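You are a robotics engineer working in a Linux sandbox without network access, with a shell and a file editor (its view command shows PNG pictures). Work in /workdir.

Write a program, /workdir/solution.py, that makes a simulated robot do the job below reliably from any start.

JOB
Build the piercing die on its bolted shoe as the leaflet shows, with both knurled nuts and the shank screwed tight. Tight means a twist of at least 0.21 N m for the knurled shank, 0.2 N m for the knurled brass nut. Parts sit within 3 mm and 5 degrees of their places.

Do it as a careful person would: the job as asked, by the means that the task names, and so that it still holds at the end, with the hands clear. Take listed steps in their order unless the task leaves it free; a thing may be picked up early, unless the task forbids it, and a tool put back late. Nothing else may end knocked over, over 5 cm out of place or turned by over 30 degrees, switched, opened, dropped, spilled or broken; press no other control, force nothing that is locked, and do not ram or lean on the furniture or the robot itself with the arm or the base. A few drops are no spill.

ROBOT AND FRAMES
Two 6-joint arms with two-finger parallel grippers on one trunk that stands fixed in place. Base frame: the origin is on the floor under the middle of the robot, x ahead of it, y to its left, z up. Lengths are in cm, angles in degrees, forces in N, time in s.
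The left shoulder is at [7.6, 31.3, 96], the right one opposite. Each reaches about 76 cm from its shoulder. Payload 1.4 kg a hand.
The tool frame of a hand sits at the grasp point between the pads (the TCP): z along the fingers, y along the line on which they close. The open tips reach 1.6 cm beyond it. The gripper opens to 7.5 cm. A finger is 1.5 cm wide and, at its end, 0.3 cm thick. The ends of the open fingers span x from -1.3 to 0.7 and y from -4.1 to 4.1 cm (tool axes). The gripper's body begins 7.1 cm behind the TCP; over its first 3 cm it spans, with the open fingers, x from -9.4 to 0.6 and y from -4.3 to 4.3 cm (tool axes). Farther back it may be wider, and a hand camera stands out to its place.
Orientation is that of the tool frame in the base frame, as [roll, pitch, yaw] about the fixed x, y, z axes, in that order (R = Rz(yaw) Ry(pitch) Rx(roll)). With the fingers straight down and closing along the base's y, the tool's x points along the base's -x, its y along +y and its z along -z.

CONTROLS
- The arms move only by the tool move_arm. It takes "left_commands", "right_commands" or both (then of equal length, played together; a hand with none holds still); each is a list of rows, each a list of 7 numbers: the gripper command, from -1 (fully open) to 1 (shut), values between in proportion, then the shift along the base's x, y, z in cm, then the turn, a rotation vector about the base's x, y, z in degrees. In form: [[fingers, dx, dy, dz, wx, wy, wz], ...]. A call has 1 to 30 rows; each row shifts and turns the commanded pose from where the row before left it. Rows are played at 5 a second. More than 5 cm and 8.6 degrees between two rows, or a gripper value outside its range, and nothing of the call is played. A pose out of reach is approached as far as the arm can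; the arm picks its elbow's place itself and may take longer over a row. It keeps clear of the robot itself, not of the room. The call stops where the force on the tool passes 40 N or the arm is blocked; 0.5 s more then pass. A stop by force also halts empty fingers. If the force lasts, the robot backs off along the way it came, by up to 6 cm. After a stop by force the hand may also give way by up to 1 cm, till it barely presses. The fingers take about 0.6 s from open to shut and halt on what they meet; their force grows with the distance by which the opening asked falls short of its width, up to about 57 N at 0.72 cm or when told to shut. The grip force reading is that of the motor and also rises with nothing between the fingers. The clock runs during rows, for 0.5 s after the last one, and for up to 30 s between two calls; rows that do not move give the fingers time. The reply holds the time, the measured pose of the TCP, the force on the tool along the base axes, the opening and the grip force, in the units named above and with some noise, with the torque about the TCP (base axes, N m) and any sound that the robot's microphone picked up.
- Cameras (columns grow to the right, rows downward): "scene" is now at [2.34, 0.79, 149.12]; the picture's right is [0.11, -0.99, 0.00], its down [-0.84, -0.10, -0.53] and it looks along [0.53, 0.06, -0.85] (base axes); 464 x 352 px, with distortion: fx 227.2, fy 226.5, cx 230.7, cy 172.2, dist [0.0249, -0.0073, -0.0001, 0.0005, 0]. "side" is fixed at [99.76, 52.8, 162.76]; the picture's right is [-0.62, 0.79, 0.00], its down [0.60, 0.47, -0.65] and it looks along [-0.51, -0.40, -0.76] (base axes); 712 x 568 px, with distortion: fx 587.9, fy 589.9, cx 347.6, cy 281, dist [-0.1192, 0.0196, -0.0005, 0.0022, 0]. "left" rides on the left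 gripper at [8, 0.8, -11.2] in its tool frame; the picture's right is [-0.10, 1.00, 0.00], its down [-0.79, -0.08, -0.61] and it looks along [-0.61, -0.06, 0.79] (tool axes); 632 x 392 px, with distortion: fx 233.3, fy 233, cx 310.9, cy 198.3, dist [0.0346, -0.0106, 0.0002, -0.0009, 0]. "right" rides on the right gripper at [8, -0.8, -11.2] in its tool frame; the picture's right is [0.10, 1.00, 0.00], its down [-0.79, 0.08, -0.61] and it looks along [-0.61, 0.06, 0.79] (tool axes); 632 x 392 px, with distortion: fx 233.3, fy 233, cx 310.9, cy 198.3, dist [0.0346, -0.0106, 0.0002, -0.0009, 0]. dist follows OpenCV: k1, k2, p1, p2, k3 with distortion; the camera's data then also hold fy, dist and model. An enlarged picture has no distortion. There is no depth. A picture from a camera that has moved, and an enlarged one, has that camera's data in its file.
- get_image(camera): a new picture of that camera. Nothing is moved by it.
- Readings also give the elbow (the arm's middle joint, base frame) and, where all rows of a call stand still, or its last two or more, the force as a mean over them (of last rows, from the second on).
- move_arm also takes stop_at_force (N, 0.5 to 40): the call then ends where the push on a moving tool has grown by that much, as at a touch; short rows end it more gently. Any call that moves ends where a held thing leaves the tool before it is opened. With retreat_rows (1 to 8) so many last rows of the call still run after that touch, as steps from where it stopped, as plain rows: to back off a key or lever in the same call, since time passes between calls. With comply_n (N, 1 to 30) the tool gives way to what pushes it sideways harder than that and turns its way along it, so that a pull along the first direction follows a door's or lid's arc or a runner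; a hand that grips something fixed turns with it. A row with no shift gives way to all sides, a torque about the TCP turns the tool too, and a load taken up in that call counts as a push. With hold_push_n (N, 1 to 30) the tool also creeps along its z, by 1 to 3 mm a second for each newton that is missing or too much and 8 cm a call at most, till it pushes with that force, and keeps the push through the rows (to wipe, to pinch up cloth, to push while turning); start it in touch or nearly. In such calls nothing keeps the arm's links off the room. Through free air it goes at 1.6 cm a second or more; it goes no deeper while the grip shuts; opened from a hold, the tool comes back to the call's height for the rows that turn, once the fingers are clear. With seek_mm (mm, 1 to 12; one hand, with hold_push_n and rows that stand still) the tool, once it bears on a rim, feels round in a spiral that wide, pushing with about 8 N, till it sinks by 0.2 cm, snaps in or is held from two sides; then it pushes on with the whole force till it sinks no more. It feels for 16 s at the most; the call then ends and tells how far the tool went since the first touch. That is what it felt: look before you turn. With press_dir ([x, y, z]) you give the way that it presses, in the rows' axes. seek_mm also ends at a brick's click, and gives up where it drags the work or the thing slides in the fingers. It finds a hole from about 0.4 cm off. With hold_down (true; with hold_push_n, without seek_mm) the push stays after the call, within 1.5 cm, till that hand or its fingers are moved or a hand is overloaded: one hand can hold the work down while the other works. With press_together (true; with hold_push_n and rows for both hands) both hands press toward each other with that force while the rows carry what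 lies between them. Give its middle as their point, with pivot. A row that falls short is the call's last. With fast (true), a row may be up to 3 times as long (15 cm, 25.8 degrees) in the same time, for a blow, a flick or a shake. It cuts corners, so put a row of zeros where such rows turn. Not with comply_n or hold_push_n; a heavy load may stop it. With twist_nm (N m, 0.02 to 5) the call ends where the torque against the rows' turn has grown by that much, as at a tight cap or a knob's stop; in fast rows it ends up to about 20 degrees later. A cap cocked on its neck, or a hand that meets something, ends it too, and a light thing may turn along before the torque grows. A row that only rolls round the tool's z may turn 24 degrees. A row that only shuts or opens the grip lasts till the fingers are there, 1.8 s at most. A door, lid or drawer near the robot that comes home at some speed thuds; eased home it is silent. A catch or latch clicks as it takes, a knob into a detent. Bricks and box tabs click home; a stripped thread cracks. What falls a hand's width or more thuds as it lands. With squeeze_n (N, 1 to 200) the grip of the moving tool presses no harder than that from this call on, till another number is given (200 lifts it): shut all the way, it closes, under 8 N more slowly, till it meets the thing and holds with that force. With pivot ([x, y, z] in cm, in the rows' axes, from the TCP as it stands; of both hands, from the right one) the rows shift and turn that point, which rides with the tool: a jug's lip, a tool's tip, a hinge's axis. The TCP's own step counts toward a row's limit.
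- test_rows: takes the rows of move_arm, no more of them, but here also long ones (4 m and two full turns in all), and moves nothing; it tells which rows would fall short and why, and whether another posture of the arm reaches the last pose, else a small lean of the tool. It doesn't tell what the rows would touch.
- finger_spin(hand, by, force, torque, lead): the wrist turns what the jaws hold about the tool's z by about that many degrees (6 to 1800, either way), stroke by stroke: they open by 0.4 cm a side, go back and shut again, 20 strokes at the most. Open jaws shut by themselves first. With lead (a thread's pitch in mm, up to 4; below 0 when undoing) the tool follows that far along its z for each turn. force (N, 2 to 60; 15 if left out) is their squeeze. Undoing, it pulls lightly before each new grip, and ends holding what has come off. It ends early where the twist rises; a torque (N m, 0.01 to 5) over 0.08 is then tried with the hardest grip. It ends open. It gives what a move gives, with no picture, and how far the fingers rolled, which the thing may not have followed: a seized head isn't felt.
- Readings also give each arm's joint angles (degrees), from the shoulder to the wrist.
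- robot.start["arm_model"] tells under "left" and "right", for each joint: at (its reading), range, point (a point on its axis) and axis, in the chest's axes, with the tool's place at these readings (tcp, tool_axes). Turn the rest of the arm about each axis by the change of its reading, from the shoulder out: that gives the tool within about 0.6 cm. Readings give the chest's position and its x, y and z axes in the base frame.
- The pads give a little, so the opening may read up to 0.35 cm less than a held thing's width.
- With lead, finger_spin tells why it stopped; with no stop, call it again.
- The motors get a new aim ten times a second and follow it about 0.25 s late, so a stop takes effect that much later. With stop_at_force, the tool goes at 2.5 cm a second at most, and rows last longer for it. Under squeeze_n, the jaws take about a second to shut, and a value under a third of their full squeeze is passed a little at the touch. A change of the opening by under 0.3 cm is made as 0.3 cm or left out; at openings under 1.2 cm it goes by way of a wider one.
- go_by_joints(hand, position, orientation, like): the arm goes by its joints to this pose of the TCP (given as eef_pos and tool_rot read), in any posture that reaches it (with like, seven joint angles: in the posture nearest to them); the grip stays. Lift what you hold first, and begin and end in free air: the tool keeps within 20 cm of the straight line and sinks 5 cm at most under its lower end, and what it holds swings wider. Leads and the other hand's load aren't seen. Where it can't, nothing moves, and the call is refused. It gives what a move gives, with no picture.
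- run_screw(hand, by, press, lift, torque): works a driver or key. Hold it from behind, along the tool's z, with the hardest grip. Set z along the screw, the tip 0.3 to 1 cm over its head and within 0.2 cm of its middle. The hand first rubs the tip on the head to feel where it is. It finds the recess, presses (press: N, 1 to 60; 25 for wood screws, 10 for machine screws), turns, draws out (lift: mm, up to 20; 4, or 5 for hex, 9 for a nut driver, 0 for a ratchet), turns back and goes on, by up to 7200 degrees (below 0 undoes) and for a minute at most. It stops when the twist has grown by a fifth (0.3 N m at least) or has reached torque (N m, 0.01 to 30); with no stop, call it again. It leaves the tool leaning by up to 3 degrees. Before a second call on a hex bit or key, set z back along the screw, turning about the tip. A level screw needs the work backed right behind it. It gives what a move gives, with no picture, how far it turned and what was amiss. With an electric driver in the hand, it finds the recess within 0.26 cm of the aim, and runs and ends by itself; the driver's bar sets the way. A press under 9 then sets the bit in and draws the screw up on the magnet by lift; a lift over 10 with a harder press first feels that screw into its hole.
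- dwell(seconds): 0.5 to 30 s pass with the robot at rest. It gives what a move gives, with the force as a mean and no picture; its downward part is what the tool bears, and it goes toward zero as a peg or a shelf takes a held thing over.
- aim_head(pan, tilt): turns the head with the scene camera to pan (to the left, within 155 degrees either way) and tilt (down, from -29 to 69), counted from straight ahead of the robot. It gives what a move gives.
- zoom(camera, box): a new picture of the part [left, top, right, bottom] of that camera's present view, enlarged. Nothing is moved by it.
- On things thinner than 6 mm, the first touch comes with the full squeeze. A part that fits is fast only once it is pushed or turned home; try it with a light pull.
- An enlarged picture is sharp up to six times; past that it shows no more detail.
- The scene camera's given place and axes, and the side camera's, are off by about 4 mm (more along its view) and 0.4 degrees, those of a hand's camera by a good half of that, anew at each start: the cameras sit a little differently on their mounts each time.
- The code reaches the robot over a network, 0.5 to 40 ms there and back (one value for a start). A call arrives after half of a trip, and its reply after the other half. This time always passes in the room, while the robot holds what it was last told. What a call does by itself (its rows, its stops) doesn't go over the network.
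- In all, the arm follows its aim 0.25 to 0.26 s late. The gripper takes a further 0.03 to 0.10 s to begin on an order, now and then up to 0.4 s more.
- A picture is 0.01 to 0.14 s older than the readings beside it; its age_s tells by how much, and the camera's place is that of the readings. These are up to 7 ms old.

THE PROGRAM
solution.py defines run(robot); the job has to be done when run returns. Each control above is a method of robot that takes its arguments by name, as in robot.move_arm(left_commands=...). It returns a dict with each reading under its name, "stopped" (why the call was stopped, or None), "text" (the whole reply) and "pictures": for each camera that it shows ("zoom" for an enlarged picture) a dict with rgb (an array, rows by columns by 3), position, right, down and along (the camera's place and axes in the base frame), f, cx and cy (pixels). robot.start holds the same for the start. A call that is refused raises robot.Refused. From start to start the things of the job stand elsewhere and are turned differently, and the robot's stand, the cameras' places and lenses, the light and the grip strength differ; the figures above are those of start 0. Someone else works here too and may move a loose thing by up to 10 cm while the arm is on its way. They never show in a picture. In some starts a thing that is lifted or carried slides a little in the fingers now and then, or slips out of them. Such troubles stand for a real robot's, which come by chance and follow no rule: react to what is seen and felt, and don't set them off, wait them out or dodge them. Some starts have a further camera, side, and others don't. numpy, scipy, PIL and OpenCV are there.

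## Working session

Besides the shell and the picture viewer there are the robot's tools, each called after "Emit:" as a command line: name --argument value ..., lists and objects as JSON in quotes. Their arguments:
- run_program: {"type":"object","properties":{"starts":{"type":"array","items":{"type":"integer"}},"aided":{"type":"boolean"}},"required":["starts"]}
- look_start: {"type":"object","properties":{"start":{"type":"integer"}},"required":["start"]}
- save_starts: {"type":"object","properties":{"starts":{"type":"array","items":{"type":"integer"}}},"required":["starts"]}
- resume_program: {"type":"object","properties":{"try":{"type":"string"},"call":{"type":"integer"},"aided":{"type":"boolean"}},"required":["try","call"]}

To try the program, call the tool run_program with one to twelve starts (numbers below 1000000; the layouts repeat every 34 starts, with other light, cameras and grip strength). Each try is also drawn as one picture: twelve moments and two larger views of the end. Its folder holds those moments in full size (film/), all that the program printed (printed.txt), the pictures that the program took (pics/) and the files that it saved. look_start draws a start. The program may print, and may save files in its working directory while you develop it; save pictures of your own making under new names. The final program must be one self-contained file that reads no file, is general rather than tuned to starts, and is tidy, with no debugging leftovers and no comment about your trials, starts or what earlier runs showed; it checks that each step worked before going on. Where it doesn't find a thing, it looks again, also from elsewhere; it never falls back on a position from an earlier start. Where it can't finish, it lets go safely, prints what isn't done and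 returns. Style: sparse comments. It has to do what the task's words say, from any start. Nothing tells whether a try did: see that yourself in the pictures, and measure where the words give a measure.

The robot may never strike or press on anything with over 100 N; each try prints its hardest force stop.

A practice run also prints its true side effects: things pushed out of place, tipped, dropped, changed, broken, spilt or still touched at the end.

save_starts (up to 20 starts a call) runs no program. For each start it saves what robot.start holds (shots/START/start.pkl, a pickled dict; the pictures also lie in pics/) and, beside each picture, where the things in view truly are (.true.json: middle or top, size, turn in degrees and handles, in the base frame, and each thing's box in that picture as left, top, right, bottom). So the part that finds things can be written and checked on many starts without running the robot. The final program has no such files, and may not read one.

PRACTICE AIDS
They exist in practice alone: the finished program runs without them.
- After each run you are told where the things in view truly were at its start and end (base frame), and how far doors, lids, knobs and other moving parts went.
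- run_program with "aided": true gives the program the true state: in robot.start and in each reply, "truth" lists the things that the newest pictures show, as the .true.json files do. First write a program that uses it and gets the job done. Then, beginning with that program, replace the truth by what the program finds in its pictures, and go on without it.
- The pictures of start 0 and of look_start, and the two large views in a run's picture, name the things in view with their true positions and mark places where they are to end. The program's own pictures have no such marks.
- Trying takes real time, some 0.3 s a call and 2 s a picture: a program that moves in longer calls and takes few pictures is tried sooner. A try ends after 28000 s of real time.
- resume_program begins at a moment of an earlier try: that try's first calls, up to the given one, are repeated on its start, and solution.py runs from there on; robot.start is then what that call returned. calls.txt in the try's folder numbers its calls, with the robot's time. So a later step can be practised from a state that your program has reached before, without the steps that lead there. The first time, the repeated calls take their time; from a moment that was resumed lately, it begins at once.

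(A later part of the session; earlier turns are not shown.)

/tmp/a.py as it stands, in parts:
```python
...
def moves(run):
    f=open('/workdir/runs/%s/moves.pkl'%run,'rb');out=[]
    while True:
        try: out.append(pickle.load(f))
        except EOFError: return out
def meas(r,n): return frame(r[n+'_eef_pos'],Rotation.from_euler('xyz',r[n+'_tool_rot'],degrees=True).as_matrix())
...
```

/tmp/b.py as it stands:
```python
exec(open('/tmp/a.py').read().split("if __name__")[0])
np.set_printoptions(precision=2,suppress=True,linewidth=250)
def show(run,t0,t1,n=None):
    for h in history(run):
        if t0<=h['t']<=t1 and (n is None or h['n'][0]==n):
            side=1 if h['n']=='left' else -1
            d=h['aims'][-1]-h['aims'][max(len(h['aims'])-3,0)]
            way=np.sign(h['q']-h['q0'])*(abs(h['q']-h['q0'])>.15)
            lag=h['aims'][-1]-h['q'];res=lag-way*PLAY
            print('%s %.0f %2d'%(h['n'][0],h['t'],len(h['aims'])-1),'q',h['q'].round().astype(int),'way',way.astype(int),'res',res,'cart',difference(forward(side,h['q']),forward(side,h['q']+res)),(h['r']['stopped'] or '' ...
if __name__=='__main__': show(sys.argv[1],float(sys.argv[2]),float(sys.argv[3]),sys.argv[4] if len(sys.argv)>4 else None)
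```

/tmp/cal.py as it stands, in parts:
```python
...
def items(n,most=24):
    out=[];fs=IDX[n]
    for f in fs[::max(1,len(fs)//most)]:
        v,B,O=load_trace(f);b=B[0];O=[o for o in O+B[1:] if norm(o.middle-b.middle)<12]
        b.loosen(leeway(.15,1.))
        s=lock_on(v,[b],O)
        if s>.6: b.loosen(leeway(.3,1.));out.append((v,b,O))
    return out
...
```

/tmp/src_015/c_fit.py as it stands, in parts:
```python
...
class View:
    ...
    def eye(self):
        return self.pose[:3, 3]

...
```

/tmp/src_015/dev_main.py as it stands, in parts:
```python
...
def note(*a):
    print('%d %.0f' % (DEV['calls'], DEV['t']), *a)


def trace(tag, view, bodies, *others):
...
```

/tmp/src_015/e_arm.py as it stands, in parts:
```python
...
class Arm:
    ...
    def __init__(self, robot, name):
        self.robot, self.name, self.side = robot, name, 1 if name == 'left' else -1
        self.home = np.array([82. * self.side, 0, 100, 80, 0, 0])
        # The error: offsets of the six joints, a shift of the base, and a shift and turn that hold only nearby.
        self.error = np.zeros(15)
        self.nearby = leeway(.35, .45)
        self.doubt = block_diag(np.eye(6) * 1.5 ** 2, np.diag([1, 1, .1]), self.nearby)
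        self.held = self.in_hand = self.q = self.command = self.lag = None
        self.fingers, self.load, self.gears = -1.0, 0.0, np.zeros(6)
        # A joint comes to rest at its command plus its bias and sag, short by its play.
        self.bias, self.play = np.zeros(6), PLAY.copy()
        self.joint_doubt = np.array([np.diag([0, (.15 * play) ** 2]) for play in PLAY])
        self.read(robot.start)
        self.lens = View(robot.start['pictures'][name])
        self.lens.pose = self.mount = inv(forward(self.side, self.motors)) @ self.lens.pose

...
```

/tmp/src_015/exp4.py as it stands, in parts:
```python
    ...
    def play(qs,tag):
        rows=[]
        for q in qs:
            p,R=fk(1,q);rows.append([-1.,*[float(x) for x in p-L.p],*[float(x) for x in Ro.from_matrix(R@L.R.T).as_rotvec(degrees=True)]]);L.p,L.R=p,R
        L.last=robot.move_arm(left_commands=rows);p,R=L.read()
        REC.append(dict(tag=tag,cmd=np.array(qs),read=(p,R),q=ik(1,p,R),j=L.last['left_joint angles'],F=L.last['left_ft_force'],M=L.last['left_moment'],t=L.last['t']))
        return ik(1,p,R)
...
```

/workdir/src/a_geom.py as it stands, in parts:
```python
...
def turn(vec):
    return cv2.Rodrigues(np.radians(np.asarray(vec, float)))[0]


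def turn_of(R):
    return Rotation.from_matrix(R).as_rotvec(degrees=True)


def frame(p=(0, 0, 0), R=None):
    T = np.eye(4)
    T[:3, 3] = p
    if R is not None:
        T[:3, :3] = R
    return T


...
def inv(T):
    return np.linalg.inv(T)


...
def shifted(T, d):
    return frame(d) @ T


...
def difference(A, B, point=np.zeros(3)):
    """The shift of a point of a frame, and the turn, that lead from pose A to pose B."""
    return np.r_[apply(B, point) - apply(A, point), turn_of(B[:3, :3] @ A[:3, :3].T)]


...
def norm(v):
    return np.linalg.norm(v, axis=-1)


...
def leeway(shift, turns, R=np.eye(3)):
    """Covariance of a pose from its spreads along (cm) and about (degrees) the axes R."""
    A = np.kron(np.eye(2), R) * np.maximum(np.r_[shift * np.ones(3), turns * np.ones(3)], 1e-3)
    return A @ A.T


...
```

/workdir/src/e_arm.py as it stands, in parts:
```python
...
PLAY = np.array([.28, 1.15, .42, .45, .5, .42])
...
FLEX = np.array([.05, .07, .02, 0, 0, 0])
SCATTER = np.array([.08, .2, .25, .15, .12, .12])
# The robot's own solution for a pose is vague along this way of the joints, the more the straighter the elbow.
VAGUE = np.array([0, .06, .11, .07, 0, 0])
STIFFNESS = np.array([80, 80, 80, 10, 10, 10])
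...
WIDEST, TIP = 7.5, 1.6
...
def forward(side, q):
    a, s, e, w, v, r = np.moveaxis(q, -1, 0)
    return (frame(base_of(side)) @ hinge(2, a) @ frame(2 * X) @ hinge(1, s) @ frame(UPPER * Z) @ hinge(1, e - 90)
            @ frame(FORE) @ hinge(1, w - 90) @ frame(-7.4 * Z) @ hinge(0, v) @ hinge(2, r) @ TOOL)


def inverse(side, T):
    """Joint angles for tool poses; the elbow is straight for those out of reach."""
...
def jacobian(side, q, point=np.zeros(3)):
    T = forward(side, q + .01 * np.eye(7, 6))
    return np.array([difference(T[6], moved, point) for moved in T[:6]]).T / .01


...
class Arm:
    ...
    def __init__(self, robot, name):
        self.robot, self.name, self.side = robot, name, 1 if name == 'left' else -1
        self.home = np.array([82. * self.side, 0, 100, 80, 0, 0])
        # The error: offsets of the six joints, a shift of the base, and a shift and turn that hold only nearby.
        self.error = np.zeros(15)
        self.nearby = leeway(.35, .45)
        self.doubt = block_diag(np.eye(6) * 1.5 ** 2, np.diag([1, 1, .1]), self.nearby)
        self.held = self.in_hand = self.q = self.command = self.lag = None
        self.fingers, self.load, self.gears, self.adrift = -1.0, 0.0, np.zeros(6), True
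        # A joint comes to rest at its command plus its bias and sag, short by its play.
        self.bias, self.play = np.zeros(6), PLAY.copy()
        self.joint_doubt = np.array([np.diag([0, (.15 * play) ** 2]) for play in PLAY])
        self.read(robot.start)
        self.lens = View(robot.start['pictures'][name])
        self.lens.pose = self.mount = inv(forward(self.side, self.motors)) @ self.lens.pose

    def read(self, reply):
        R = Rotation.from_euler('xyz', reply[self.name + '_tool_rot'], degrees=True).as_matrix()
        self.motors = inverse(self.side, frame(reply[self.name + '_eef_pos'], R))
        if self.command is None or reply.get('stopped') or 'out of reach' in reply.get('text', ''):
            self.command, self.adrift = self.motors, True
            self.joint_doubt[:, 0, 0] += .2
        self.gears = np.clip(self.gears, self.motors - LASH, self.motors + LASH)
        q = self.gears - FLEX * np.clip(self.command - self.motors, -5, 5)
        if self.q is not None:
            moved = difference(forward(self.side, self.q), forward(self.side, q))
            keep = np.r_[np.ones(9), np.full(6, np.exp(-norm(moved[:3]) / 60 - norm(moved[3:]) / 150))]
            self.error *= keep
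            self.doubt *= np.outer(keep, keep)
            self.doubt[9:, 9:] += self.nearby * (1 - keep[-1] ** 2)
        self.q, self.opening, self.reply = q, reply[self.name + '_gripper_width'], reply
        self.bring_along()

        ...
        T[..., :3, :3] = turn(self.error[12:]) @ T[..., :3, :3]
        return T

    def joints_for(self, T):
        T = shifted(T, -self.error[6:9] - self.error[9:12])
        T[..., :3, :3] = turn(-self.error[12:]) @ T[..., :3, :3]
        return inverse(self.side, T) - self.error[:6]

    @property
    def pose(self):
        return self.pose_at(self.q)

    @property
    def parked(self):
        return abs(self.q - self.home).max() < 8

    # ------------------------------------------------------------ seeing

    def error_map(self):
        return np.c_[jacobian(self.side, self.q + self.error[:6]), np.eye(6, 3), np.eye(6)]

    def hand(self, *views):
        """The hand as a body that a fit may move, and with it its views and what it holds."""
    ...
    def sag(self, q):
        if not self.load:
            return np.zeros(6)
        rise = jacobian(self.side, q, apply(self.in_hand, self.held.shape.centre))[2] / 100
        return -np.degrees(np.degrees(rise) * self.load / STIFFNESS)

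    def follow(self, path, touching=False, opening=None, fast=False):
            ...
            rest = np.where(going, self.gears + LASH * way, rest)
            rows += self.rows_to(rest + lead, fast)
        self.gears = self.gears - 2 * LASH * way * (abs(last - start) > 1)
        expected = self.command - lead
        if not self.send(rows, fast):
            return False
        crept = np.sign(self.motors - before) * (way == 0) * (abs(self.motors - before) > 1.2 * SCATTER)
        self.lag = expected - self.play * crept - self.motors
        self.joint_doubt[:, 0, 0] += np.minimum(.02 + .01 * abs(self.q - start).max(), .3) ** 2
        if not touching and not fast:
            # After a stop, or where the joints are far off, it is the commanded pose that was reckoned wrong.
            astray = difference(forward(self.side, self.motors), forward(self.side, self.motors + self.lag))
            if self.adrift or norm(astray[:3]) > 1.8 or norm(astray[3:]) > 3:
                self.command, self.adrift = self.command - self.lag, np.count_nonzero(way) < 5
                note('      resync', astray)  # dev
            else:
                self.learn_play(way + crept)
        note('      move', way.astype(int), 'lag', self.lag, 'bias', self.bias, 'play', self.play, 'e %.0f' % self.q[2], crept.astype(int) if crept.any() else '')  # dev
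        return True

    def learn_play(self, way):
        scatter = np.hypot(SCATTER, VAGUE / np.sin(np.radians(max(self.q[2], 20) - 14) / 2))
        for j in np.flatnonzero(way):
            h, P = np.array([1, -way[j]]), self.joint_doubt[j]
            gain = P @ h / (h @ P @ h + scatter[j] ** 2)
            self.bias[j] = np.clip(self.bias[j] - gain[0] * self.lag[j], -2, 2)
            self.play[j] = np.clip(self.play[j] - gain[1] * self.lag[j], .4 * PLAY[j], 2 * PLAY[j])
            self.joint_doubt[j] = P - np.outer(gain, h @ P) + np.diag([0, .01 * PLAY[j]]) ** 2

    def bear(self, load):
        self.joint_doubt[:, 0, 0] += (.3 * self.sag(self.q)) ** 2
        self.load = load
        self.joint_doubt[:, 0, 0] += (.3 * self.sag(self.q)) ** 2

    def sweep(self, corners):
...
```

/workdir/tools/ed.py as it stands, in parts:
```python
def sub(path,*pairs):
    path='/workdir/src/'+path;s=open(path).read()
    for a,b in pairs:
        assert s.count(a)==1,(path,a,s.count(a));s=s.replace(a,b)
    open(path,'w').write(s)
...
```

```bash
cd /workdir; cat > /tmp/ds.py <<'EOF'
exec(open('/tmp/a.py').read().split("if __name__")[0])
import re
np.set_printoptions(precision=2,suppress=True,linewidth=250)
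def arr(s): return np.array([float(x) for x in s.split()])
def dataset(run):
    calls=[l.split() for l in open('/workdir/runs/%s/calls.txt'%run)]
    nums=[int(c[0]) for c in calls if c[3] in('move_arm','aim_head')]
    M=moves(run)
    logs={};res=set()
    for l in open('/workdir/runs/%s/log.txt'%run):
        w=l.split()
        if len(w)>2 and w[2]=='move':
            g=re.findall(r'\[([^\]]*)\]',l);logs[int(w[0])]=[arr(x) for x in g]
        if len(w)>2 and w[2]=='resync': res.add(int(w[0]))
    s=run.split('start')[1];st=pickle.load(open('/workdir/shots/%s/start.pkl'%s,'rb'))
    cmd={n:meas(st,n) for n in('left','right')};mine={n:cmd[n].copy() for n in cmd};out={n:[] for n in cmd}
    bp={n:(np.zeros(6),PLAY.copy()) for n in cmd};prev={n:inverse(1 if n=='left' else -1,cmd[n]) for n in cmd};q0={n:prev[n] for n in cmd}
    for num,(name,kw,r) in zip(nums,M):
        for n in cmd:
            side=1 if n=='left' else -1
            rows=kw.get(n+'_commands')
            if not rows: continue
            q=inverse(side,meas(r,n))
            for row in rows:
                for c in (cmd,mine): c[n]=frame(c[n][:3,3]+row[1:4],turn(row[4:])@c[n][:3,:3])
            if r['stopped'] or 'out of reach' in r['text']:
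                cmd[n]=meas(r,n);mine[n]=meas(r,n);out[n].append(dict(kind='force' if 'force' in (r['stopped'] or '') else 'left' if r['stopped'] else 'oor',num=num,q=q,T=cmd[n]));q0[n]=q
            elif num in logs:
                way,lag,b,p=logs[num][:4];crept=logs[num][4] if len(logs[num])>4 else np.zeros(6)
                free=num in res or not(np.allclose(b,bp[n][0]) and np.allclose(p,bp[n][1]))
                mq=inverse(side,mine[n])
                lead=mq-q-lag-bp[n][1]*crept;sag=bp[n][1]*way-bp[n][0]-lead
                if num in res: mine[n]=forward(side,mq-lag)
                out[n].append(dict(kind='free' if free else 'touch',num=num,q=q,T=cmd[n].copy(),way=way+crept,sag=sag,moved=abs(q-q0[n]).max(),lag=lag,side=side))
                bp[n]=(b,p);q0[n]=q
    return out
D={}
for run in sorted(glob.glob('/workdir/runs/01[356]_start*')):
    run=run.split('/')[-1]
    for n,v in dataset(run).items():
        D[run,n]=v
        print(run,n,len(v),sum(e['kind']=='free' for e in v),np.percentile([abs(e['sag']).max() for e in v if e['kind']=='free'],[50,90,99]))
pickle.dump(D,open('/tmp/ds.pkl','wb'))
EOF
python3 /tmp/ds.py
```

```text
013_start0 left 1455 1010 [0.54 0.97 1.7 ]
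013_start0 right 76 59 [0.01 0.4  0.86]
013_start1 left 106 77 [0.01 0.77 1.44]
013_start1 right 1224 846 [0.46 1.48 1.65]
013_start3 left 239 188 [0.01 0.72 1.89]
013_start3 right 1241 873 [0.52 1.41 1.49]
013_start9 left 316 241 [0.01 0.01 1.45]
013_start9 right 1875 1403 [0.72 1.1  1.98]
015_start2 left 358 249 [0.01 0.78 2.06]
015_start2 right 165 116 [0.01 0.39 0.61]
015_start4 left 429 308 [0.01 0.01 1.07]
015_start4 right 347 214 [0.01 0.57 2.27]
015_start5 left 69 51 [0.01 0.66 0.72]
015_start5 right 416 262 [0.01 0.57 1.72]
015_start7 left 352 220 [0.01 0.65 1.64]
015_start7 right 104 79 [0.01 1.35 2.16]
016_start14 left 430 258 [0.02 0.58 1.92]
016_start14 right 68 55 [0.02 0.53 0.56]
016_start6 left 240 179 [0.01 1.14 1.88]
016_start6 right 969 717 [ 0.01  4.44 14.48]
016_start8 left 1629 1286 [ 1.66  1.67 74.69]
016_start8 right 5 5 [0.01 0.03 0.03]
016_start9 left 238 168 [0.01 0.75 7.11]
016_start9 right 710 459 [0.04 2.4  2.62]
```

```bash
cd /workdir; cat > /tmp/kf.py <<'EOF'
exec(open('/workdir/tools/lib.py').read())
np.set_printoptions(precision=2,suppress=True,linewidth=250)
D=pickle.load(open('/tmp/ds.pkl','rb'))
def runf(ev,P0=(.15,.3),Pstop=(.5,2.),Pleft=(.2,.5),b0=.5,walk=(.02,.01,.3),revert=0,dwalk=(0,0),clip=2,huber=0,verbose=False,decay=0):
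    side=next(e['side'] for e in ev if 'side' in e)
    x=np.zeros(6);bias=np.zeros(6);play=PLAY.copy()
    P=block_diag(np.diag(np.repeat(P0,3)**2),np.eye(6)*b0**2,np.diag((.15*PLAY)**2))
    dp=np.zeros(3);dR=np.eye(3);out=[];since=99;shaken=np.zeros(6)
    for e in ev:
        if e['kind'] in('force','left','oor'):
            dp=np.zeros(3);dR=np.eye(3)
            P[:6]=0;P[:,:6]=0
            shaken=np.repeat(Pleft if e['kind']=='left' else Pstop,3)**2
            P[:6,:6]=np.diag(shaken);since=0
            if verbose: print(e['num'],e['kind'])
            continue
        w=min(walk[0]+walk[1]*e['moved'],walk[2])
        if revert:
            k=np.sqrt(max(1-(w/revert)**2,0));bias*=k;P[6:12]*=k;P[:,6:12]*=k
        P[6:12,6:12]+=np.eye(6)*w*w
        if e['kind']!='free': continue
        shaken=shaken*decay
        P[:6,:6]+=np.diag(np.repeat(dwalk,3)**2+shaken)
        T=frame(e['T'][:3,3]+dp,e['T'][:3,:3]@dR);c=inverse(side,T);way=e['way'];u=way!=0
        if not u.any(): continue
        pred=c+bias+e['sag']-play*way;inn=(e['q']-pred)*u
        J=jacobian(side,(c+e['q'])/2)
        cart=jacobian(side,e['q'],TIP*Z)@inn
        out.append((norm(cart[:3]),norm(cart[3:]),since,e['q'][2],e['moved'],abs(inn).max()));since+=1
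        H=np.c_[np.linalg.solve(J,block_diag(np.eye(3),T[:3,:3])),np.eye(6),-np.diag(way)][u]
        sc=np.hypot(SCATTER,VAGUE/np.sin(np.radians(max(e['q'][2],20)-14)/2))[u]
        S=H@P@H.T+np.diag(sc**2)
        if huber:
            m=inn[u]@np.linalg.solve(S,inn[u])/u.sum()
            if m>huber: S=H@P@H.T+np.diag(sc**2)*(m/huber)
        K=P@H.T@np.linalg.inv(S);d=K@inn[u];P=P-K@H@P
        P[12:,12:]+=np.diag((.01*PLAY*u)**2)
        dp=dp+d[:3];dR=dR@turn(d[3:6]);bias=np.clip(bias+d[6:12],-clip,clip);play=np.clip(play+d[12:],.4*PLAY,2*PLAY)
        if verbose: print(e['num'],'e%.0f'%e['q'][2],way.astype(int),'inn',inn,'d',dp,turn_of(dR),'bias',bias,'play',play)
    return out
def score(name,keys=None,**kw):
    O=np.array([o for k,v in D.items() if (keys is None or k[0][:3] in keys) for o in runf(v,**kw)[:330]])
    f=lambda m:'%.3f/%.3f/%.3f r%.2f'%(np.median(O[m,0]),np.mean(np.minimum(O[m,0],.6)),np.percentile(O[m,0],90),np.mean(np.minimum(O[m,1],2)))
    print('%-40s'%name,'small',f(O[:,4]<3),'| big',f(O[:,4]>=3),'| after stop',f(O[:,2]<8))
if __name__=='__main__':
    K=('013','015')
    score('old',K,P0=(0,0),Pstop=(0,0),Pleft=(0,0),b0=1)
    score('new',K)
    score('new P0=0',K,P0=(0,0))
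    score('new P0 big',K,P0=(.3,.6))
    score('revert .5',K,revert=.5)
    score('revert .35',K,revert=.35)
    score('revert .5 dwalk',K,revert=.5,dwalk=(.005,.02))
    score('revert .5 dwalk2',K,revert=.5,dwalk=(.02,.05))
    score('huber',K,revert=.5,huber=3)
    score('decay',K,revert=.5,decay=.3)
EOF
time python3 /tmp/kf.py
```

```text
old                                      small 0.200/0.229/0.512 r0.41 | big 0.311/0.338/0.776 r0.61 | after stop 0.400/0.396/1.320 r0.80
new                                      small 0.196/0.226/0.507 r0.41 | big 0.307/0.330/0.694 r0.58 | after stop 0.362/0.374/1.032 r0.68
new P0=0                                 small 0.199/0.228/0.509 r0.41 | big 0.307/0.335/0.754 r0.59 | after stop 0.388/0.377/1.043 r0.68
new P0 big                               small 0.197/0.229/0.516 r0.41 | big 0.315/0.337/0.748 r0.61 | after stop 0.389/0.385/1.054 r0.69
revert .5                                small 0.194/0.225/0.505 r0.40 | big 0.295/0.319/0.660 r0.56 | after stop 0.339/0.356/0.853 r0.62
revert .35                               small 0.190/0.225/0.510 r0.40 | big 0.284/0.309/0.637 r0.54 | after stop 0.311/0.345/0.865 r0.61
revert .5 dwalk                          small 0.196/0.226/0.506 r0.41 | big 0.300/0.322/0.698 r0.57 | after stop 0.355/0.361/0.961 r0.66
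revert .5 dwalk2                         small 0.188/0.222/0.497 r0.40 | big 0.289/0.313/0.640 r0.54 | after stop 0.340/0.352/0.801 r0.62
huber                                    small 0.191/0.227/0.537 r0.41 | big 0.289/0.317/0.660 r0.55 | after stop 0.336/0.356/0.871 r0.62
decay                                    small 0.194/0.225/0.505 r0.40 | big 0.294/0.319/0.659 r0.55 | after stop 0.340/0.356/0.862 r0.64
real	1m9.143s
user	1m8.350s
sys	0m0.039s
```

```bash
cd /workdir; cat > /tmp/kf2.py <<'EOF'
exec(open('/tmp/kf.py').read().split("if __name__")[0])
K=('013','015')
base=dict(revert=.35,dwalk=(.02,.05),huber=3,P0=(.1,.3),b0=.35,clip=9)
score('base',K,**base)
for ch in [dict(huber=0),dict(revert=.25,walk=(.02,.01,.24)),dict(walk=(.05,.01,.3)),dict(walk=(.02,.005,.2)),dict(dwalk=(.04,.08)),dict(dwalk=(.01,.05)),dict(dwalk=(.03,.02)),dict(Pleft=(.5,2.)),dict(Pleft=(.1,.2))]:
    score(str(ch),K,**{**base,**ch})
ev=D['015_start2','left']
i=[k for k,e in enumerate(ev) if e['kind']=='force'][0]
runf(ev[i:i+16],**base,verbose=True)
EOF
time python3 /tmp/kf2.py
```

```text
base                                     small 0.191/0.226/0.521 r0.41 | big 0.277/0.303/0.614 r0.52 | after stop 0.313/0.343/0.923 r0.61
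{'huber': 0}                             small 0.189/0.223/0.500 r0.41 | big 0.280/0.308/0.645 r0.55 | after stop 0.316/0.350/0.937 r0.65
{'revert': 0.25, 'walk': (0.02, 0.01, 0.24)} small 0.192/0.228/0.521 r0.42 | big 0.273/0.302/0.622 r0.53 | after stop 0.323/0.343/0.952 r0.61
{'walk': (0.05, 0.01, 0.3)}              small 0.190/0.224/0.515 r0.41 | big 0.279/0.307/0.639 r0.54 | after stop 0.322/0.351/0.967 r0.64
{'walk': (0.02, 0.005, 0.2)}             small 0.195/0.231/0.534 r0.43 | big 0.287/0.311/0.676 r0.56 | after stop 0.339/0.359/1.077 r0.65
{'dwalk': (0.04, 0.08)}                  small 0.190/0.227/0.517 r0.42 | big 0.279/0.308/0.634 r0.53 | after stop 0.321/0.347/0.917 r0.63
{'dwalk': (0.01, 0.05)}                  small 0.193/0.229/0.528 r0.42 | big 0.279/0.307/0.642 r0.55 | after stop 0.331/0.350/0.881 r0.62
{'dwalk': (0.03, 0.02)}                  small 0.192/0.229/0.532 r0.42 | big 0.278/0.307/0.638 r0.54 | after stop 0.312/0.347/0.967 r0.62
{'Pleft': (0.5, 2.0)}                    small 0.191/0.226/0.521 r0.41 | big 0.278/0.303/0.614 r0.52 | after stop 0.314/0.344/0.836 r0.61
{'Pleft': (0.1, 0.2)}                    small 0.191/0.226/0.522 r0.41 | big 0.278/0.303/0.619 r0.52 | after stop 0.313/0.343/0.945 r0.61
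163 force
164 force
165 e99 [ 1 -1  1 -1  1 -1] inn [-3.2  -0.76 -0.46 -1.34  4.82  2.25] d [0.17 0.49 0.25] [-4.52 -2.07  0.8 ] bias [-0.04 -0.09 -0.2  -0.16  0.13 -0.02] play [0.28 1.13 0.43 0.44 0.49 0.42]
185 e46 [-1  1 -1 -1 -1  1] inn [-0.04  0.56 -0.02 -1.15  0.17  0.12] d [0.27 0.51 0.21] [-4.23 -2.23  0.76] bias [-0.06  0.3  -0.23 -0.39  0.32  0.03] play [0.28 1.04 0.42 0.44 0.49 0.41]
187 e55 [-1 -1  1 -1 -1  1] inn [-0.06  0.33 -0.32  0.91 -0.16 -0.12] d [0.22 0.46 0.2 ] [-4.44 -2.03  0.8 ] bias [-0.07  0.31 -0.21 -0.22  0.18 -0.01] play [0.28 1.09 0.43 0.44 0.5  0.42]
189 e102 [ 1 -1  1  1  1 -1] inn [ 0.26 -0.15 -0.   -0.8   0.24 -0.24] d [0.13 0.54 0.1 ] [-4.62 -2.08  0.79] bias [ 0.1   0.02 -0.21 -0.46  0.13 -0.12] play [0.27 1.06 0.43 0.47 0.49 0.41]
209 e34 [-1  1 -1 -1 -1  1] inn [-0.31 -0.7   3.54 -2.1   0.29  0.04] d [0.14 0.41 0.01] [-4.31 -1.81  0.72] bias [-0.2   0.21 -0.02 -0.36  0.57 -0.13] play [0.27 1.03 0.45 0.48 0.52 0.42]
211 oor
213 e21 [-1 -1  1  1 -1 -1] inn [-1.92 -3.33  3.03 -1.21 -1.06  0.85] d [ 0.63 -1.71  0.35] [-0.12  0.98  0.81] bias [-0.41  0.06 -0.02 -0.29  0.5  -0.13] play [0.27 0.99 0.45 0.47 0.51 0.42]
214 e26 [ 1  1  1 -1  1 -1] inn [ 1.76  3.47 -2.04  3.38  0.28 -0.66] d [ 0.44 -1.62  0.15] [-0.55  1.01  0.64] bias [-0.24  0.09 -0.02 -0.24  0.53 -0.16] play [0.2  0.97 0.45 0.48 0.5  0.42]
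216 e52 [-1  0  0 -1  1 -1] inn [ 1.65  0.   -0.    5.44  0.01 -0.82] d [-0.66 -1.93  0.38] [-3.24  1.15  0.28] bias [ 0.73  0.06 -0.04  0.28  0.4  -0.37] play [0.21 0.96 0.45 0.5  0.5  0.42]
217 e51 [ 1  0 -1 -1 -1 -1] inn [ 0.33  0.   -2.1   2.51 -0.23 -0.1 ] d [-1.03 -2.06  0.39] [-4.42  1.22  0.1 ] bias [ 0.86  0.06 -0.38  0.46  0.32 -0.39] play [0.19 0.95 0.43 0.51 0.48 0.42]
218 e52 [-1  0  1 -1  1  1] inn [0.43 0.   0.42 0.35 0.19 0.28] d [-1.13 -2.05  0.4 ] [-4.63  1.2  -0.09] bias [ 1.04  0.06 -0.29  0.47  0.41 -0.34] play [0.24 0.95 0.43 0.51 0.46 0.38]
220 left
221 e101 [ 1 -1  1  1  1 -1] inn [-0.81 -0.57  0.33 -0.3  -0.09  0.6 ] d [ 0.23 -0.1  -0.02] [-0.06 -0.26  0.  ] bias [ 0.29 -0.09 -0.18  0.2   0.06 -0.12] play [0.24 0.93 0.43 0.51 0.46 0.39]
real	1m10.725s
user	1m9.875s
sys	0m0.059s
```

```bash
cd /workdir; python3 /tmp/b.py 013_start9 3376 3400 r | cut -c1-200; echo; python3 /tmp/b.py 016_start9 522 545 r | cut -c1-200;  echo; python3 /tmp/b.py 016_start6 1328 1350 r | cut -c1-200
```

```text
r 3377  3 q [ 29  68  14  76  -9 -21] way [ 0  1 -1  1  0  0] res [-0.11 -9.01  9.87 -5.97  0.54 -0.4 ] cart [ 0.3   0.26  3.9   3.05 -4.21 -0.25]  
r 3381  1 q [ 29  66  16  75  -9 -21] way [ 0 -1  1 -1  0  0] res [-0.15 -0.35 -0.68  0.82  0.45  0.75] cart [-0.12 -0.14  0.58  0.15 -0.02  0.72]  OOR
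r 3382  1 q [ 29  64  14  75  -8 -19] way [ 0 -1 -1  1  1  1] res [-0.17  1.07  0.42 -0.37  0.24  0.72] cart [ 0.08 -0.13 -1.17 -0.67  1.02  0.58]  
r 3382  1 q [ 29  62  25  70  -8 -19] way [ 0 -1  1 -1  1  1] res [-0.3   4.33 -7.7   4.78  0.35  0.77] cart [-0.07 -0.32 -0.54 -0.71  1.35  0.53]  
r 3383  1 q [ 29  62  23  68  -8 -19] way [ 0  1 -1 -1  0  1] res [-0.28 -0.01 -0.82  0.94  0.99  1.12] cart [-0.13 -0.16  0.32  0.21  0.41  1.15]  
r 3384  1 q [ 29  61  26  67  -8 -18] way [ 0 -1  1 -1  1  0] res [-0.28 -0.02 -1.06  0.57  0.39  1.55] cart [ 0.15 -0.23  0.52 -0.15 -0.42  1.26]  
r 3386  1 q [ 29  61  27  67  -8 -17] way [ 0 -1  1 -1  0  1] res [-0.33  2.21 -4.46  2.86  0.99  0.8 ] cart [-0.03 -0.13 -0.04  0.14  0.88  0.82]  
r 3387  1 q [ 29  58  30  67  -8 -17] way [ 0 -1  1  1  1  0] res [-0.36  1.55 -2.73  1.    0.36  1.44] cart [ 0.39 -0.18 -0.1  -0.24 -0.12  1.1 ]  
r 3388  1 q [ 29  58  32  66  -7 -16] way [ 0  0  1 -1  1  1] res [-0.35  2.54 -4.47  2.68  0.25  1.11] cart [ 0.19 -0.28 -0.26 -0.61  0.68  0.76]  
r 3389  1 q [ 29  58  33  66  -7 -15] way [ 0  0  1 -1  1  1] res [-0.38  2.02 -4.2   2.38  0.27  0.85] cart [ 0.29 -0.24  0.11 -0.22  0.23  0.5 ]  
r 3389  1 q [ 29  58  33  65  -7 -13] way [ 0 -1 -1 -1  1  1] res [-0.26  1.6  -2.53  2.16  0.19  0.75] cart [-0.09 -0.34 -0.35 -0.73  1.1   0.49]  
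r 3392  1 q [ 29  58  32  66  -8 -18] way [ 0  1 -1  1 -1 -1] res [-0.44  0.51 -1.44  0.91  0.64  0.97] cart [ 0.15 -0.27  0.19  0.12  0.19  0.7 ]  
r 3393  1 q [ 29  58  34  65  -8 -17] way [ 0  0  1 -1  0  1] res [-0.21  1.75 -4.31  2.67  0.45  0.85] cart [ 0.15 -0.07  0.39 -0.03  0.23  0.74]  
r 3394  1 q [ 29  57  32  66  -8 -17] way [ 0 -1 -1  1  0  1] res [-0.35  1.3  -0.95  0.46  0.7   0.95] cart [ 0.1  -0.18 -0.75 -0.23  0.94  0.79]  
r 3394  1 q [ 29  58  32  66  -9 -19] way [ 0  1 -1  1 -1 -1] res [-0.25  0.94 -0.96  0.72  0.64  0.75] cart [-0.02 -0.13 -0.44 -0.14  0.84  0.69]  
r 3395  1 q [ 29  58  33  66  -9 -20] way [ 1  1  1 -1 -1 -1] res [-0.73  1.17 -3.92  2.63  0.53  0.89] cart [ 0.29 -0.53  0.72  0.12  0.08  0.28]  
r 3396  4 q [ 29  59  33  66  -9 -20] way [0 1 0 0 0 0] res [-0.22  0.88 -1.59  1.45  0.38  0.96] cart [-0.09 -0.24 -0.11 -0.42  0.77  0.81]  
r 3398  4 q [ 29  59  34  65  -9 -20] way [0 0 0 0 0 0] res [-0.28  2.58 -1.37  1.52  0.56  0.76] cart [-0.34 -0.36 -1.79 -1.13  2.62  0.61]  

r 523  6 q [ 32  64  41  71 -14 103] way [ 0  1 -1  1  0  0] res [-0.25  0.89  0.67 -0.75  0.07 -0.02] cart [-0.07 -0.29 -1.1  -0.36  0.72 -0.27]  
r 524  4 q [ 32  67  35  75 -14 103] way [ 0  1 -1  1 -1  0] res [-0.31  1.05  1.39 -1.75  0.85  0.08] cart [-0.07 -0.12 -1.66  0.34  1.05 -0.22]  
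r 526  3 q [ 32  68  30  78 -14 103] way [ 0  1 -1  1  0  0] res [-0.3  -0.54 -0.89  0.2   0.    0.07] cart [ 0.39 -0.09  0.91  0.64 -1.02 -0.24]  
r 529  3 q [ 33  75  21  83 -15  94] way [ 1  1 -1  1 -1 -1] res [-0.19  0.33 -1.33  0.88  0.63  0.15] cart [ 0.01 -0.01  0.19  0.57  0.27 -0.03]  
r 530  1 q [ 33  74  22  83 -14  93] way [ 0 -1  1 -1  1 -1] res [-0.14  3.67 -8.26  5.36  0.21 -1.23] cart [-0.27 -0.26  0.3  -0.05  0.52 -1.32]  OOR
r 530  1 q [ 33  71  24  83 -16  90] way [ 1 -1  1  0 -1 -1] res [  0.03   4.01 -10.76   5.45   0.35  -0.93] cart [ 0.23  0.3   1.11  1.17 -1.08 -0.85]  
r 531  1 q [ 33  73  24  81 -16  91] way [ 0  1 -1 -1  0  1] res [ 0.16  3.63 -9.71  5.86  0.2  -1.14] cart [-0.11  0.16  0.99  0.49 -0.31 -0.94]  
r 532  1 q [ 33  72  24  82 -16  91] way [ 0 -1 -1  1  0  0] res [ 0.22  5.3  -9.55  5.15  0.2  -0.53] cart [-0.17  0.19 -0.55 -0.23  0.74 -0.29]  
r 533  1 q [ 33  75  21  82 -16  91] way [ 1  1 -1  1  0  0] res [-0.23  2.23 -7.18  3.93  0.3  -0.86] cart [ 0.22 -0.02  1.11  0.95 -0.87 -1.05]  
r 534  1 q [ 33  74  23  82 -16  91] way [ 0 -1  1 -1  0 -1] res [  0.02   2.02 -10.07   6.51  -0.11  -1.1 ] cart [ 0.11  0.07  2.62  0.93 -1.59 -1.03]  
r 535  1 q [ 33  71  23  83 -16  90] way [ 0 -1  0  1  0 -1] res [ 0.11  3.73 -9.7   4.92  0.2  -0.93] cart [ 0.17  0.29  0.92  0.93 -0.95 -0.78]  
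r 536  1 q [ 33  73  23  82 -16  91] way [ 0  1 -1 -1  0  1] res [ 0.11  2.79 -8.75  5.41  0.09 -1.21] cart [-0.06  0.1   1.33  0.58 -0.66 -1.05]  
r 536  1 q [ 33  73  22  83 -16  89] way [ 0 -1 -1  1  0 -1] res [ 0.04  3.35 -7.49  3.88  0.19 -0.92] cart [ 0.02  0.13  0.27  0.47 -0.29 -0.83]  
r 538  1 q [ 33  75  21  83 -16  92] way [ 0  1 -1  1  0  1] res [ 0.13  2.25 -6.59  3.58 -0.03 -0.92] cart [ 0.06  0.18  0.89  0.55 -0.84 -0.76]  
r 539  1 q [ 33  75  20  84 -16  92] way [ 0 -1 -1  1 -1  1] res [ 0.1   2.18 -6.19  3.32  0.78 -1.12] cart [-0.06  0.3   0.65  1.22 -0.38 -0.96]  
r 539  1 q [ 33  77  14  86 -16  92] way [ 0  1 -1  1  0  0] res [ 0.09 -3.16  0.42  0.22  0.49 -0.4 ] cart [ 0.14  0.34  2.57  1.87 -1.91 -0.26]  
r 540  1 q [ 33  75  19  84 -16  92] way [ 0 -1  1 -1  0 -1] res [-0.    1.86 -5.45  4.04  0.53 -0.8 ] cart [-0.36 -0.08  0.63  0.33  0.5  -0.76]  
r 541  1 q [ 33  75  18  84 -16  91] way [ 0  0 -1  0  0 -1] res [ 0.07  1.6  -4.15  3.56  0.15 -0.98] cart [-0.47 -0.19  0.35 -0.26  0.71 -0.86]  
r 542  5 q [ 33  77  18  84 -16  91] way [ 1  1 -1  0 -1 -1] res [-0.36  1.47 -3.66  3.66  1.34 -0.41] cart [-0.58 -0.36  0.08  0.38  1.87 -0.76]  
r 544  4 q [ 33  76  18  84 -16  91] way [ 0 -1  1 -1  0  0] res [ 0.03  0.72 -5.01  4.13  0.5  -1.08] cart [-0.35 -0.04  1.45  0.7  -0.09 -0.99]  

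r 1328 19 q [40 58 33 74 10 35] way [ 1  1 -1  1  1  1] res [-0.48 -1.99 -0.89 -0.36 -0.04  0.06] cart [ 0.71  0.    2.2   2.04 -2.53 -0.44]  
r 1330  1 q [40 55 38 68 10 34] way [ 1 -1  1 -1  0 -1] res [-0.37 -0.31 -1.27  0.62  0.51  0.22] cart [ 0.29 -0.02  0.87  0.96 -0.49 -0.01]  
r 1331  1 q [40 56 35 71 10 35] way [ 0  1 -1  1  1  1] res [-0.23  0.17 -2.09  0.78  0.2   0.08] cart [ 0.35  0.09  0.84  0.87 -0.77 -0.09]  
r 1332  1 q [40 61 28 75 10 34] way [ 0  1 -1  1  0 -1] res [-0.3  -1.61  1.02 -0.99  0.35  0.2 ] cart [ 0.31  0.02  0.99  1.25 -1.05 -0.01]  
r 1332  1 q [40 65 16 82 11 36] way [-1  1 -1  1  1  1] res [ 0.26 -0.06 -2.06  0.99  0.17  0.2 ] cart [-0.1   0.28  0.96  0.84 -0.83  0.5 ]  
r 1333  1 q [40 64 19 81 11 36] way [ 0 -1  1 -1  0  0] res [-0.07  4.46 -5.63  4.12  1.11  2.45] cart [-0.45 -0.23 -1.54 -1.25  2.18  2.54]  OOR
r 1334  1 q [40 67 18 82 11 40] way [ 1  1 -1  1  1  1] res [-0.43  2.99 -4.15  3.77  0.75  2.08] cart [-0.32 -0.65 -0.87 -1.17  1.87  1.72]  
r 1335  1 q [40 67 18 81 11 40] way [ 0  0  0 -1  0  0] res [-0.2   4.43 -4.44  4.34  0.91  2.15] cart [-0.75 -0.69 -2.   -2.14  3.28  2.03]  
r 1336  4 q [40 67 19 81 12 40] way [ 0 -1  1 -1  0  0] res [-0.25  6.71 -5.86  4.56  0.89  2.14] cart [-0.73 -0.73 -3.36 -2.83  4.11  1.97]  
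r 1338  3 q [40 64 21 80 12 40] way [ 0 -1  1 -1  0  0] res [-0.27  4.54 -7.84  5.12  0.95  2.05] cart [-0.2  -0.28 -0.62 -0.54  1.38  1.89]  
r 1339  1 q [40 63 24 79 12 41] way [ 0 -1  1 -1  0  1] res [ -0.23   6.5  -10.51   6.65   0.88   1.93] cart [-0.27 -0.31 -1.15 -1.09  2.01  1.79]  
r 1340  1 q [40 64 22 81 12 43] way [ 0  0 -1  1  1  1] res [-0.17  4.53 -7.98  4.66  0.52  2.15] cart [ 0.03 -0.12 -0.52 -0.46  0.6   1.99]  
r 1341  1 q [40 66 21 81 13 45] way [ 0  1 -1  1  1  1] res [-0.03  3.62 -6.41  4.3  -0.    1.87] cart [-0.14 -0.29 -0.43 -0.99  0.59  1.75]  
r 1341  1 q [40 63 26 80 13 46] way [ 0 -1  1 -1 -1  1] res [ -0.08   5.93 -12.21   7.54   0.73   2.13] cart [-0.16 -0.08  0.1  -0.25  0.81  2.1 ]  
r 1342  1 q [40 62 25 80 14 51] way [ 0 -1 -1  1  1  1] res [ -0.09   5.71 -10.35   6.28   0.2    2.03] cart [-0.03 -0.18 -0.53 -0.93  0.74  1.87]  
r 1344  1 q [39 64 24 81 16 51] way [-1  1 -1  1  1 -1] res [-0.1   4.72 -9.38  5.56  0.47  2.26] cart [ 0.02 -0.06 -0.08 -0.16  0.23  2.12]  
r 1344  1 q [39 63 22 81 17 52] way [ 0 -1 -1  1  1  1] res [-0.12  5.23 -8.3   5.01  0.15  1.86] cart [-0.04 -0.23 -1.   -1.05  0.95  1.65]  
r 1345  1 q [39 65 21 82 17 51] way [ 0  1 -1  1  0 -1] res [-0.11  3.66 -6.87  4.44  0.47  2.16] cart [-0.11 -0.17 -0.26 -0.34  0.51  2.  ]  
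r 1346  1 q [39 65 21 82 17 52] way [ 0 -1  1  1  0  1] res [-0.1   4.31 -8.05  4.83  0.31  1.94] cart [-0.03 -0.14 -0.31 -0.38  0.37  1.78]  
r 1346  1 q [39 61 26 79 17 52] way [ 0 -1  1 -1  0  0] res [ -0.03   6.95 -12.83   8.04   0.4    1.93] cart [-0.23 -0.18 -0.54 -1.02  1.25  1.86]  
r 1348  1 q [39 63 26 80 16 56] way [0 1 0 1 0 1] res [ -0.02   5.16 -12.38   7.13   0.15   2.12] cart [ 0.16  0.06  0.86  0.25 -0.69  2.  ]  
r 1349  1 q [39 63 20 83 17 56] way [ 0  1 -1  1  0  1] res [-0.04  1.81 -6.18  3.62  0.08  2.32] cart [ 0.15 -0.01  1.08  0.55 -1.37  2.14]  
r 1350  1 q [39 66 21 82 17 54] way [-1  1  1 -1  1 -1] res [-0.1   3.32 -7.98  5.29  0.33  2.18] cart [-0.11 -0.19  0.51 -0.02 -0.05  2.01]  
```

```bash
cd /workdir; cat tools/ed.py; grep -n "def leeway" -A8 src/*.py; cat > /tmp/e1.py <<'EOF'
exec(open('/workdir/tools/ed.py').read())
sub('e_arm.py',
("""        self.fingers, self.load, self.gears, self.adrift = -1.0, 0.0, np.zeros(6), True
        # A joint comes to rest at its command plus its bias and sag, short by its play.
        self.bias, self.play = np.zeros(6), PLAY.copy()
        self.joint_doubt = np.array([np.diag([0, (.15 * play) ** 2]) for play in PLAY])
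""","""        self.fingers, self.load, self.gears = -1.0, 0.0, np.zeros(6)
        # A joint comes to rest at its command plus its bias and sag, short by its play.
        # The doubt is about the commanded pose (a shift, and a turn in the tool's axes), the bias and the play.
        self.bias, self.play = np.zeros(6), PLAY.copy()
        self.joint_doubt = block_diag(leeway(.1, .3), np.eye(6) * BIAS ** 2, np.diag(.15 * PLAY) ** 2)
"""),
("""        if self.command is None or reply.get('stopped') or 'out of reach' in reply.get('text', ''):
            self.command, self.adrift = self.motors, True
            self.joint_doubt[:, 0, 0] += .2
""","""        if self.command is None:
            self.command = self.motors
        elif reply['stopped'] or 'out of reach' in reply['text']:
            self.command = self.motors
            self.joint_doubt[:6, :6] += leeway(.5, 2)
"""),
("""SCATTER = np.array([.08, .2, .25, .15, .12, .12])
""","""SCATTER = np.array([.08, .2, .25, .15, .12, .12])
BIAS = .35
"""),
("""        self.joint_doubt[:, 0, 0] += np.minimum(.02 + .01 * abs(self.q - start).max(), .3) ** 2
        if not touching and not fast:
            # After a stop, or where the joints are far off, it is the commanded pose that was reckoned wrong.
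            astray = difference(forward(self.side, self.motors), forward(self.side, self.motors + self.lag))
            if self.adrift or norm(astray[:3]) > 1.8 or norm(astray[3:]) > 3:
                self.command, self.adrift = self.command - self.lag, np.count_nonzero(way) < 5
                note('      resync', astray)  # dev
            else:
                self.learn_play(way + crept)
""","""        self.fade_bias(min(.02 + .01 * abs(self.q - start).max(), .3))
        if not touching and not fast and (way + crept).any():
            self.learn_play(way + crept)
"""),
("""    def bear(self, load):
        self.joint_doubt[:, 0, 0] += (.3 * self.sag(self.q)) ** 2
        self.load = load
        self.joint_doubt[:, 0, 0] += (.3 * self.sag(self.q)) ** 2
""","""    def bear(self, load):
        before = self.sag(self.q)
        self.load = load
        self.joint_doubt[6:12, 6:12] += np.diag(.3 * (self.sag(self.q) - before)) ** 2
"""),
("""    @property
    def parked(self):
""","""    @property
    def adrift(self):
        return np.trace(self.joint_doubt[3:6, 3:6]) > 3

    @property
    def parked(self):
"""))
s=open('/workdir/src/e_arm.py').read()
a=s.index("    def learn_play(self, way):");b=s.index("    def bear(self")
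s=s[:a]+'''    def fade_bias(self, drift):
        keep = np.repeat([1, np.sqrt(1 - (drift / BIAS) ** 2), 1], 6)
        self.bias *= keep[6]
        self.joint_doubt *= np.outer(keep, keep)
        self.joint_doubt[6:12, 6:12] += np.eye(6) * drift ** 2

    def learn_play(self, way):
        """Corrects the commanded pose, the bias and the play by the lag of the joints that have moved."""
        T, moved = forward(self.side, self.command), way != 0
        shift = np.linalg.lstsq(jacobian(self.side, self.motors + self.lag / 2), block_diag(np.eye(3), T[:3, :3]), rcond=None)[0]
        H, lag = np.c_[shift, np.eye(6), -np.diag(way)][moved], self.lag[moved]
        P = self.joint_doubt + block_diag(leeway(.02, .05), np.zeros((6, 6)), np.diag(.01 * PLAY * moved) ** 2)
        scatter = np.diag(np.hypot(SCATTER, VAGUE / np.sin(np.radians(max(self.q[2], 20) - 14) / 2))[moved]) ** 2
        surprise = lag @ np.linalg.solve(H @ P @ H.T + scatter, lag) / len(lag)
        gain = P @ H.T @ np.linalg.inv(H @ P @ H.T + scatter * max(surprise / 3, 1))
        change, self.joint_doubt = -gain @ lag, P - gain @ H @ P
        self.command = inverse(self.side, shifted(T, change[:3]) @ frame(R=turn(change[3:6])))
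        self.bias, self.play = self.bias + change[6:12], np.clip(self.play + change[12:], .4 * PLAY, 2 * PLAY)
        self.shifts = getattr(self, 'shifts', 0) + change[:6]  # dev

'''+s[b:]
s=s.replace("'e %.0f' % self.q[2], crept","'e %.0f' % self.q[2], 'shift', getattr(self, 'shifts', ''), crept")
open('/workdir/src/e_arm.py','w').write(s)
EOF
python3 /tmp/e1.py; cat tools/fake.py
```

```text
def sub(path,*pairs):
    path='/workdir/src/'+path;s=open(path).read()
    for a,b in pairs:
        assert s.count(a)==1,(path,a,s.count(a));s=s.replace(a,b)
    open(path,'w').write(s)
def between(path,a,b,new):
    path='/workdir/src/'+path;s=open(path).read();assert s.count(a)==1,(a,s.count(a));i=s.index(a);j=s.index(b,i+1) if b else len(s)
    open(path,'w').write(s[:i]+new+s[j:])
src/a_geom.py:246:def leeway(shift, turns, R=np.eye(3)):
src/a_geom.py-247-    """Covariance of a pose from its spreads along (cm) and about (degrees) the axes R."""
src/a_geom.py-248-    A = np.kron(np.eye(2), R) * np.maximum(np.r_[shift * np.ones(3), turns * np.ones(3)], 1e-3)
src/a_geom.py-249-    return A @ A.T
src/a_geom.py-250-
src/a_geom.py-251-
src/a_geom.py-252-class Body:
src/a_geom.py-253-    """A shape at a pose. Once loosened, a fit may move it about its pivot, and its riders with it."""
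src/a_geom.py-254-
# dry run of solution.py with a friction-only arm and perfect vision: python3 tools/fake.py START
import sys,os,pickle,numpy as np
S=int(sys.argv[1]);d='/tmp/fake_start%d'%S;os.system('rm -rf %s;mkdir -p %s'%(d,d));os.chdir(d)
out=sys.stdout
G={'__name__':'sol'};exec(compile(open('/workdir/solution.py').read(),'/workdir/solution.py','exec'),G);globals().update({k:v for k,v in G.items() if k[0]!='_'})
rng=np.random.default_rng(S)
class Fake:
    Refused=ValueError
    def __init__(s):
        s.start=pickle.load(open('/workdir/shots/%d/start.pkl'%S,'rb'));s.t=0;s.pics=0
        s.cmd={n:frame(s.start[n+'_eef_pos'],Rotation.from_euler('xyz',s.start[n+'_tool_rot'],degrees=True).as_matrix()) for n in('left','right')}
        s.q={n:inverse(1 if n=='left' else -1,s.cmd[n]) for n in s.cmd};s.w={n:7.5 for n in s.cmd};s.width=0
    def move_arm(s,**kw):
        r=dict(stopped=None,text='')
        for n in s.cmd:
            side=1 if n=='left' else -1;rows=kw.get(n+'_commands',[]);assert len(rows)<=30
            arm=JOB[0].arms[n=='right']
            for row in rows:
                k=3 if kw.get('fast') else 1
                assert norm(row[1:4])<=5*k and norm(row[4:])<=8.6*k and -1<=row[0]<=1 and all(type(x) in(float,int) for x in row),row
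                s.cmd[n]=frame(s.cmd[n][:3,3]+row[1:4],turn(row[4:])@s.cmd[n][:3,:3]);a=inverse(side,s.cmd[n])+arm.sag(s.q[n])
                p=PLAY+rng.normal(size=6)*SCATTER*.7;s.q[n]=np.clip(s.q[n],a-abs(p),a+abs(p));s.t+=.2
                s.w[n]=max((1-row[0])*3.75,s.width-.05)
            T=forward(side,s.q[n]);r.update({n+'_eef_pos':T[:3,3],n+'_tool_rot':Rotation.from_matrix(T[:3,:3]).as_euler('xyz',degrees=True),n+'_gripper_width':s.w[n],n+'_ft_force':[0,0,0],n+'_moment':[0,0,0],n+'_grasp_force':50*(s.w[n]<s.width)})
        s.t+=.5;r['t']=s.t;return r
    def zoom(s,camera,box):
        s.pics+=1;assert len(box)==4 and box[2]>box[0] and box[3]>box[1]
        return dict(pictures=dict(zoom=s.start['pictures'][camera]))
R=Fake();JOB=[]
def lock(view,bodies,others=(),hand=None):
    for b in [*bodies,hand]:
        if b is not None and b.give is not None: b.spread=b.give*.05
    return .9
FOUND=[Body(G['SH'][n],T) for n,T in pickle.load(open('/workdir/shots/%d/found.pkl'%S,'rb'))]
class Ov:
    y=next(b for b in FOUND if b.name=='shoe').position[1];corners=np.array([[23,y-64,74],[85,y-64,74],[85,y+64,74],[23,y+64,74.]])
    def leaflet(s): return next((b for b in FOUND if b.name=='leaflet'),None)
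    def confirms(s,*a): return True
def find(ov,known,wanted,upset=False,ghosts=()):
    got=[];wanted=list(wanted)
    for b in FOUND:
        if b.shape in wanted and b not in known: got.append(b);wanted.remove(b.shape)
    return got
G.update(lock_on=lock,refine=lambda views,bodies,others=(),reaches=0,hand=None:lock(views,bodies,others,hand),agreement=lambda *a:.9,trace=lambda *a:0,checkpoint=lambda j:0,
         take_overview=lambda *a:Ov(),find_parts=find)
_init=Job.__init__
def init(self,robot): JOB[:]=[self];_init(self,robot)
Job.__init__=init
_take=Job.take
def take(self,body,*a): R.width=body.shape.grip.width;return _take(self,body,*a)
Job.take=take
_shove=Job.shove
def shove(self,body):
    R.width=0;plan=plan_shove(self.room(body),self.room(),self.corners,self.arms,body)
    if plan:
        a,b=(apply(T,TIP*Z) for T in plan[1:]);way=unit((b-a)*(1,1,0));P=body.points();P=P[abs((P-a)@np.cross(Z,way))<.6];p=P[(P@way).argmin()]
        new=pushed(body,p,way*((b-p)@way+.7))[-1]
    _s=self.survey
    def sv(): body.pose=new;_s()
    self.survey=sv
    try: _shove(self,body)
    finally: del self.survey
Job.shove=shove
H={}
_measure=Job.measure
def measure(self,arm,seat,heights,enough):
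    H['now']=seat;h=H.setdefault(seat,.8 if seat.shape in THREADED else .5 if rng.random()<.25 else 0)
    return _measure(self,arm,seat,[h],enough)
Job.measure=measure
_press=Job.press
def press(self,seat): R.width=0;_press(self,seat);H[seat]=0
Job.press=press
_twist=Arm.twist
def twist(self,path,opening,fast):
    seat=H['now'];R.width=2*seat.shape.high[0];_twist(self,path,opening,fast);step=4
    H[seat]-=(len(path)-1)*step/360*.125
    t=max(-H[seat],0)/.125*360/16*.2
    if self.fingers<.9 and t>.2: t=.2;H[seat]=-.125*16/360
    if t>.55: t=.55;H[seat]=-.125*44/360
    return t
Arm.twist=twist
_centre=Job.centre_holder
def centre(self,tol):
    h=next(b for b in self.assembly if b.name=='holder');R.width=0
    if len(self.built)==len(SEATS) and 'tw' not in H: H['tw']=1;h.move_to(nudged(h.pose,np.r_[0,.2,0,0,0,-2.5],h.position))
    H['c']=h
    try: return _centre(self,tol)
    finally: H['c']=None
Job.centre_holder=centre
_glide=Arm.glide
def glide(self,goal,pace=1.5,touching=False):
    a=self.pose;r=_glide(self,goal,pace,touching);h=H.get('c')
    if h and touching:
        d=unit((self.pose-a)[:3,3]*(1,1,0))*.1;lever=(apply(self.pose,TIP*Z)-h.position)*(1,1,0)
        h.move_to(nudged(h.pose,np.r_[d/2,np.degrees(np.cross(lever,d))/2/72],h.position))
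    return r
Arm.glide=glide
G['run'](R)
print(S,'t %.0f pics %d calls %d'%(R.t,R.pics,DEV['calls']),file=out)
```

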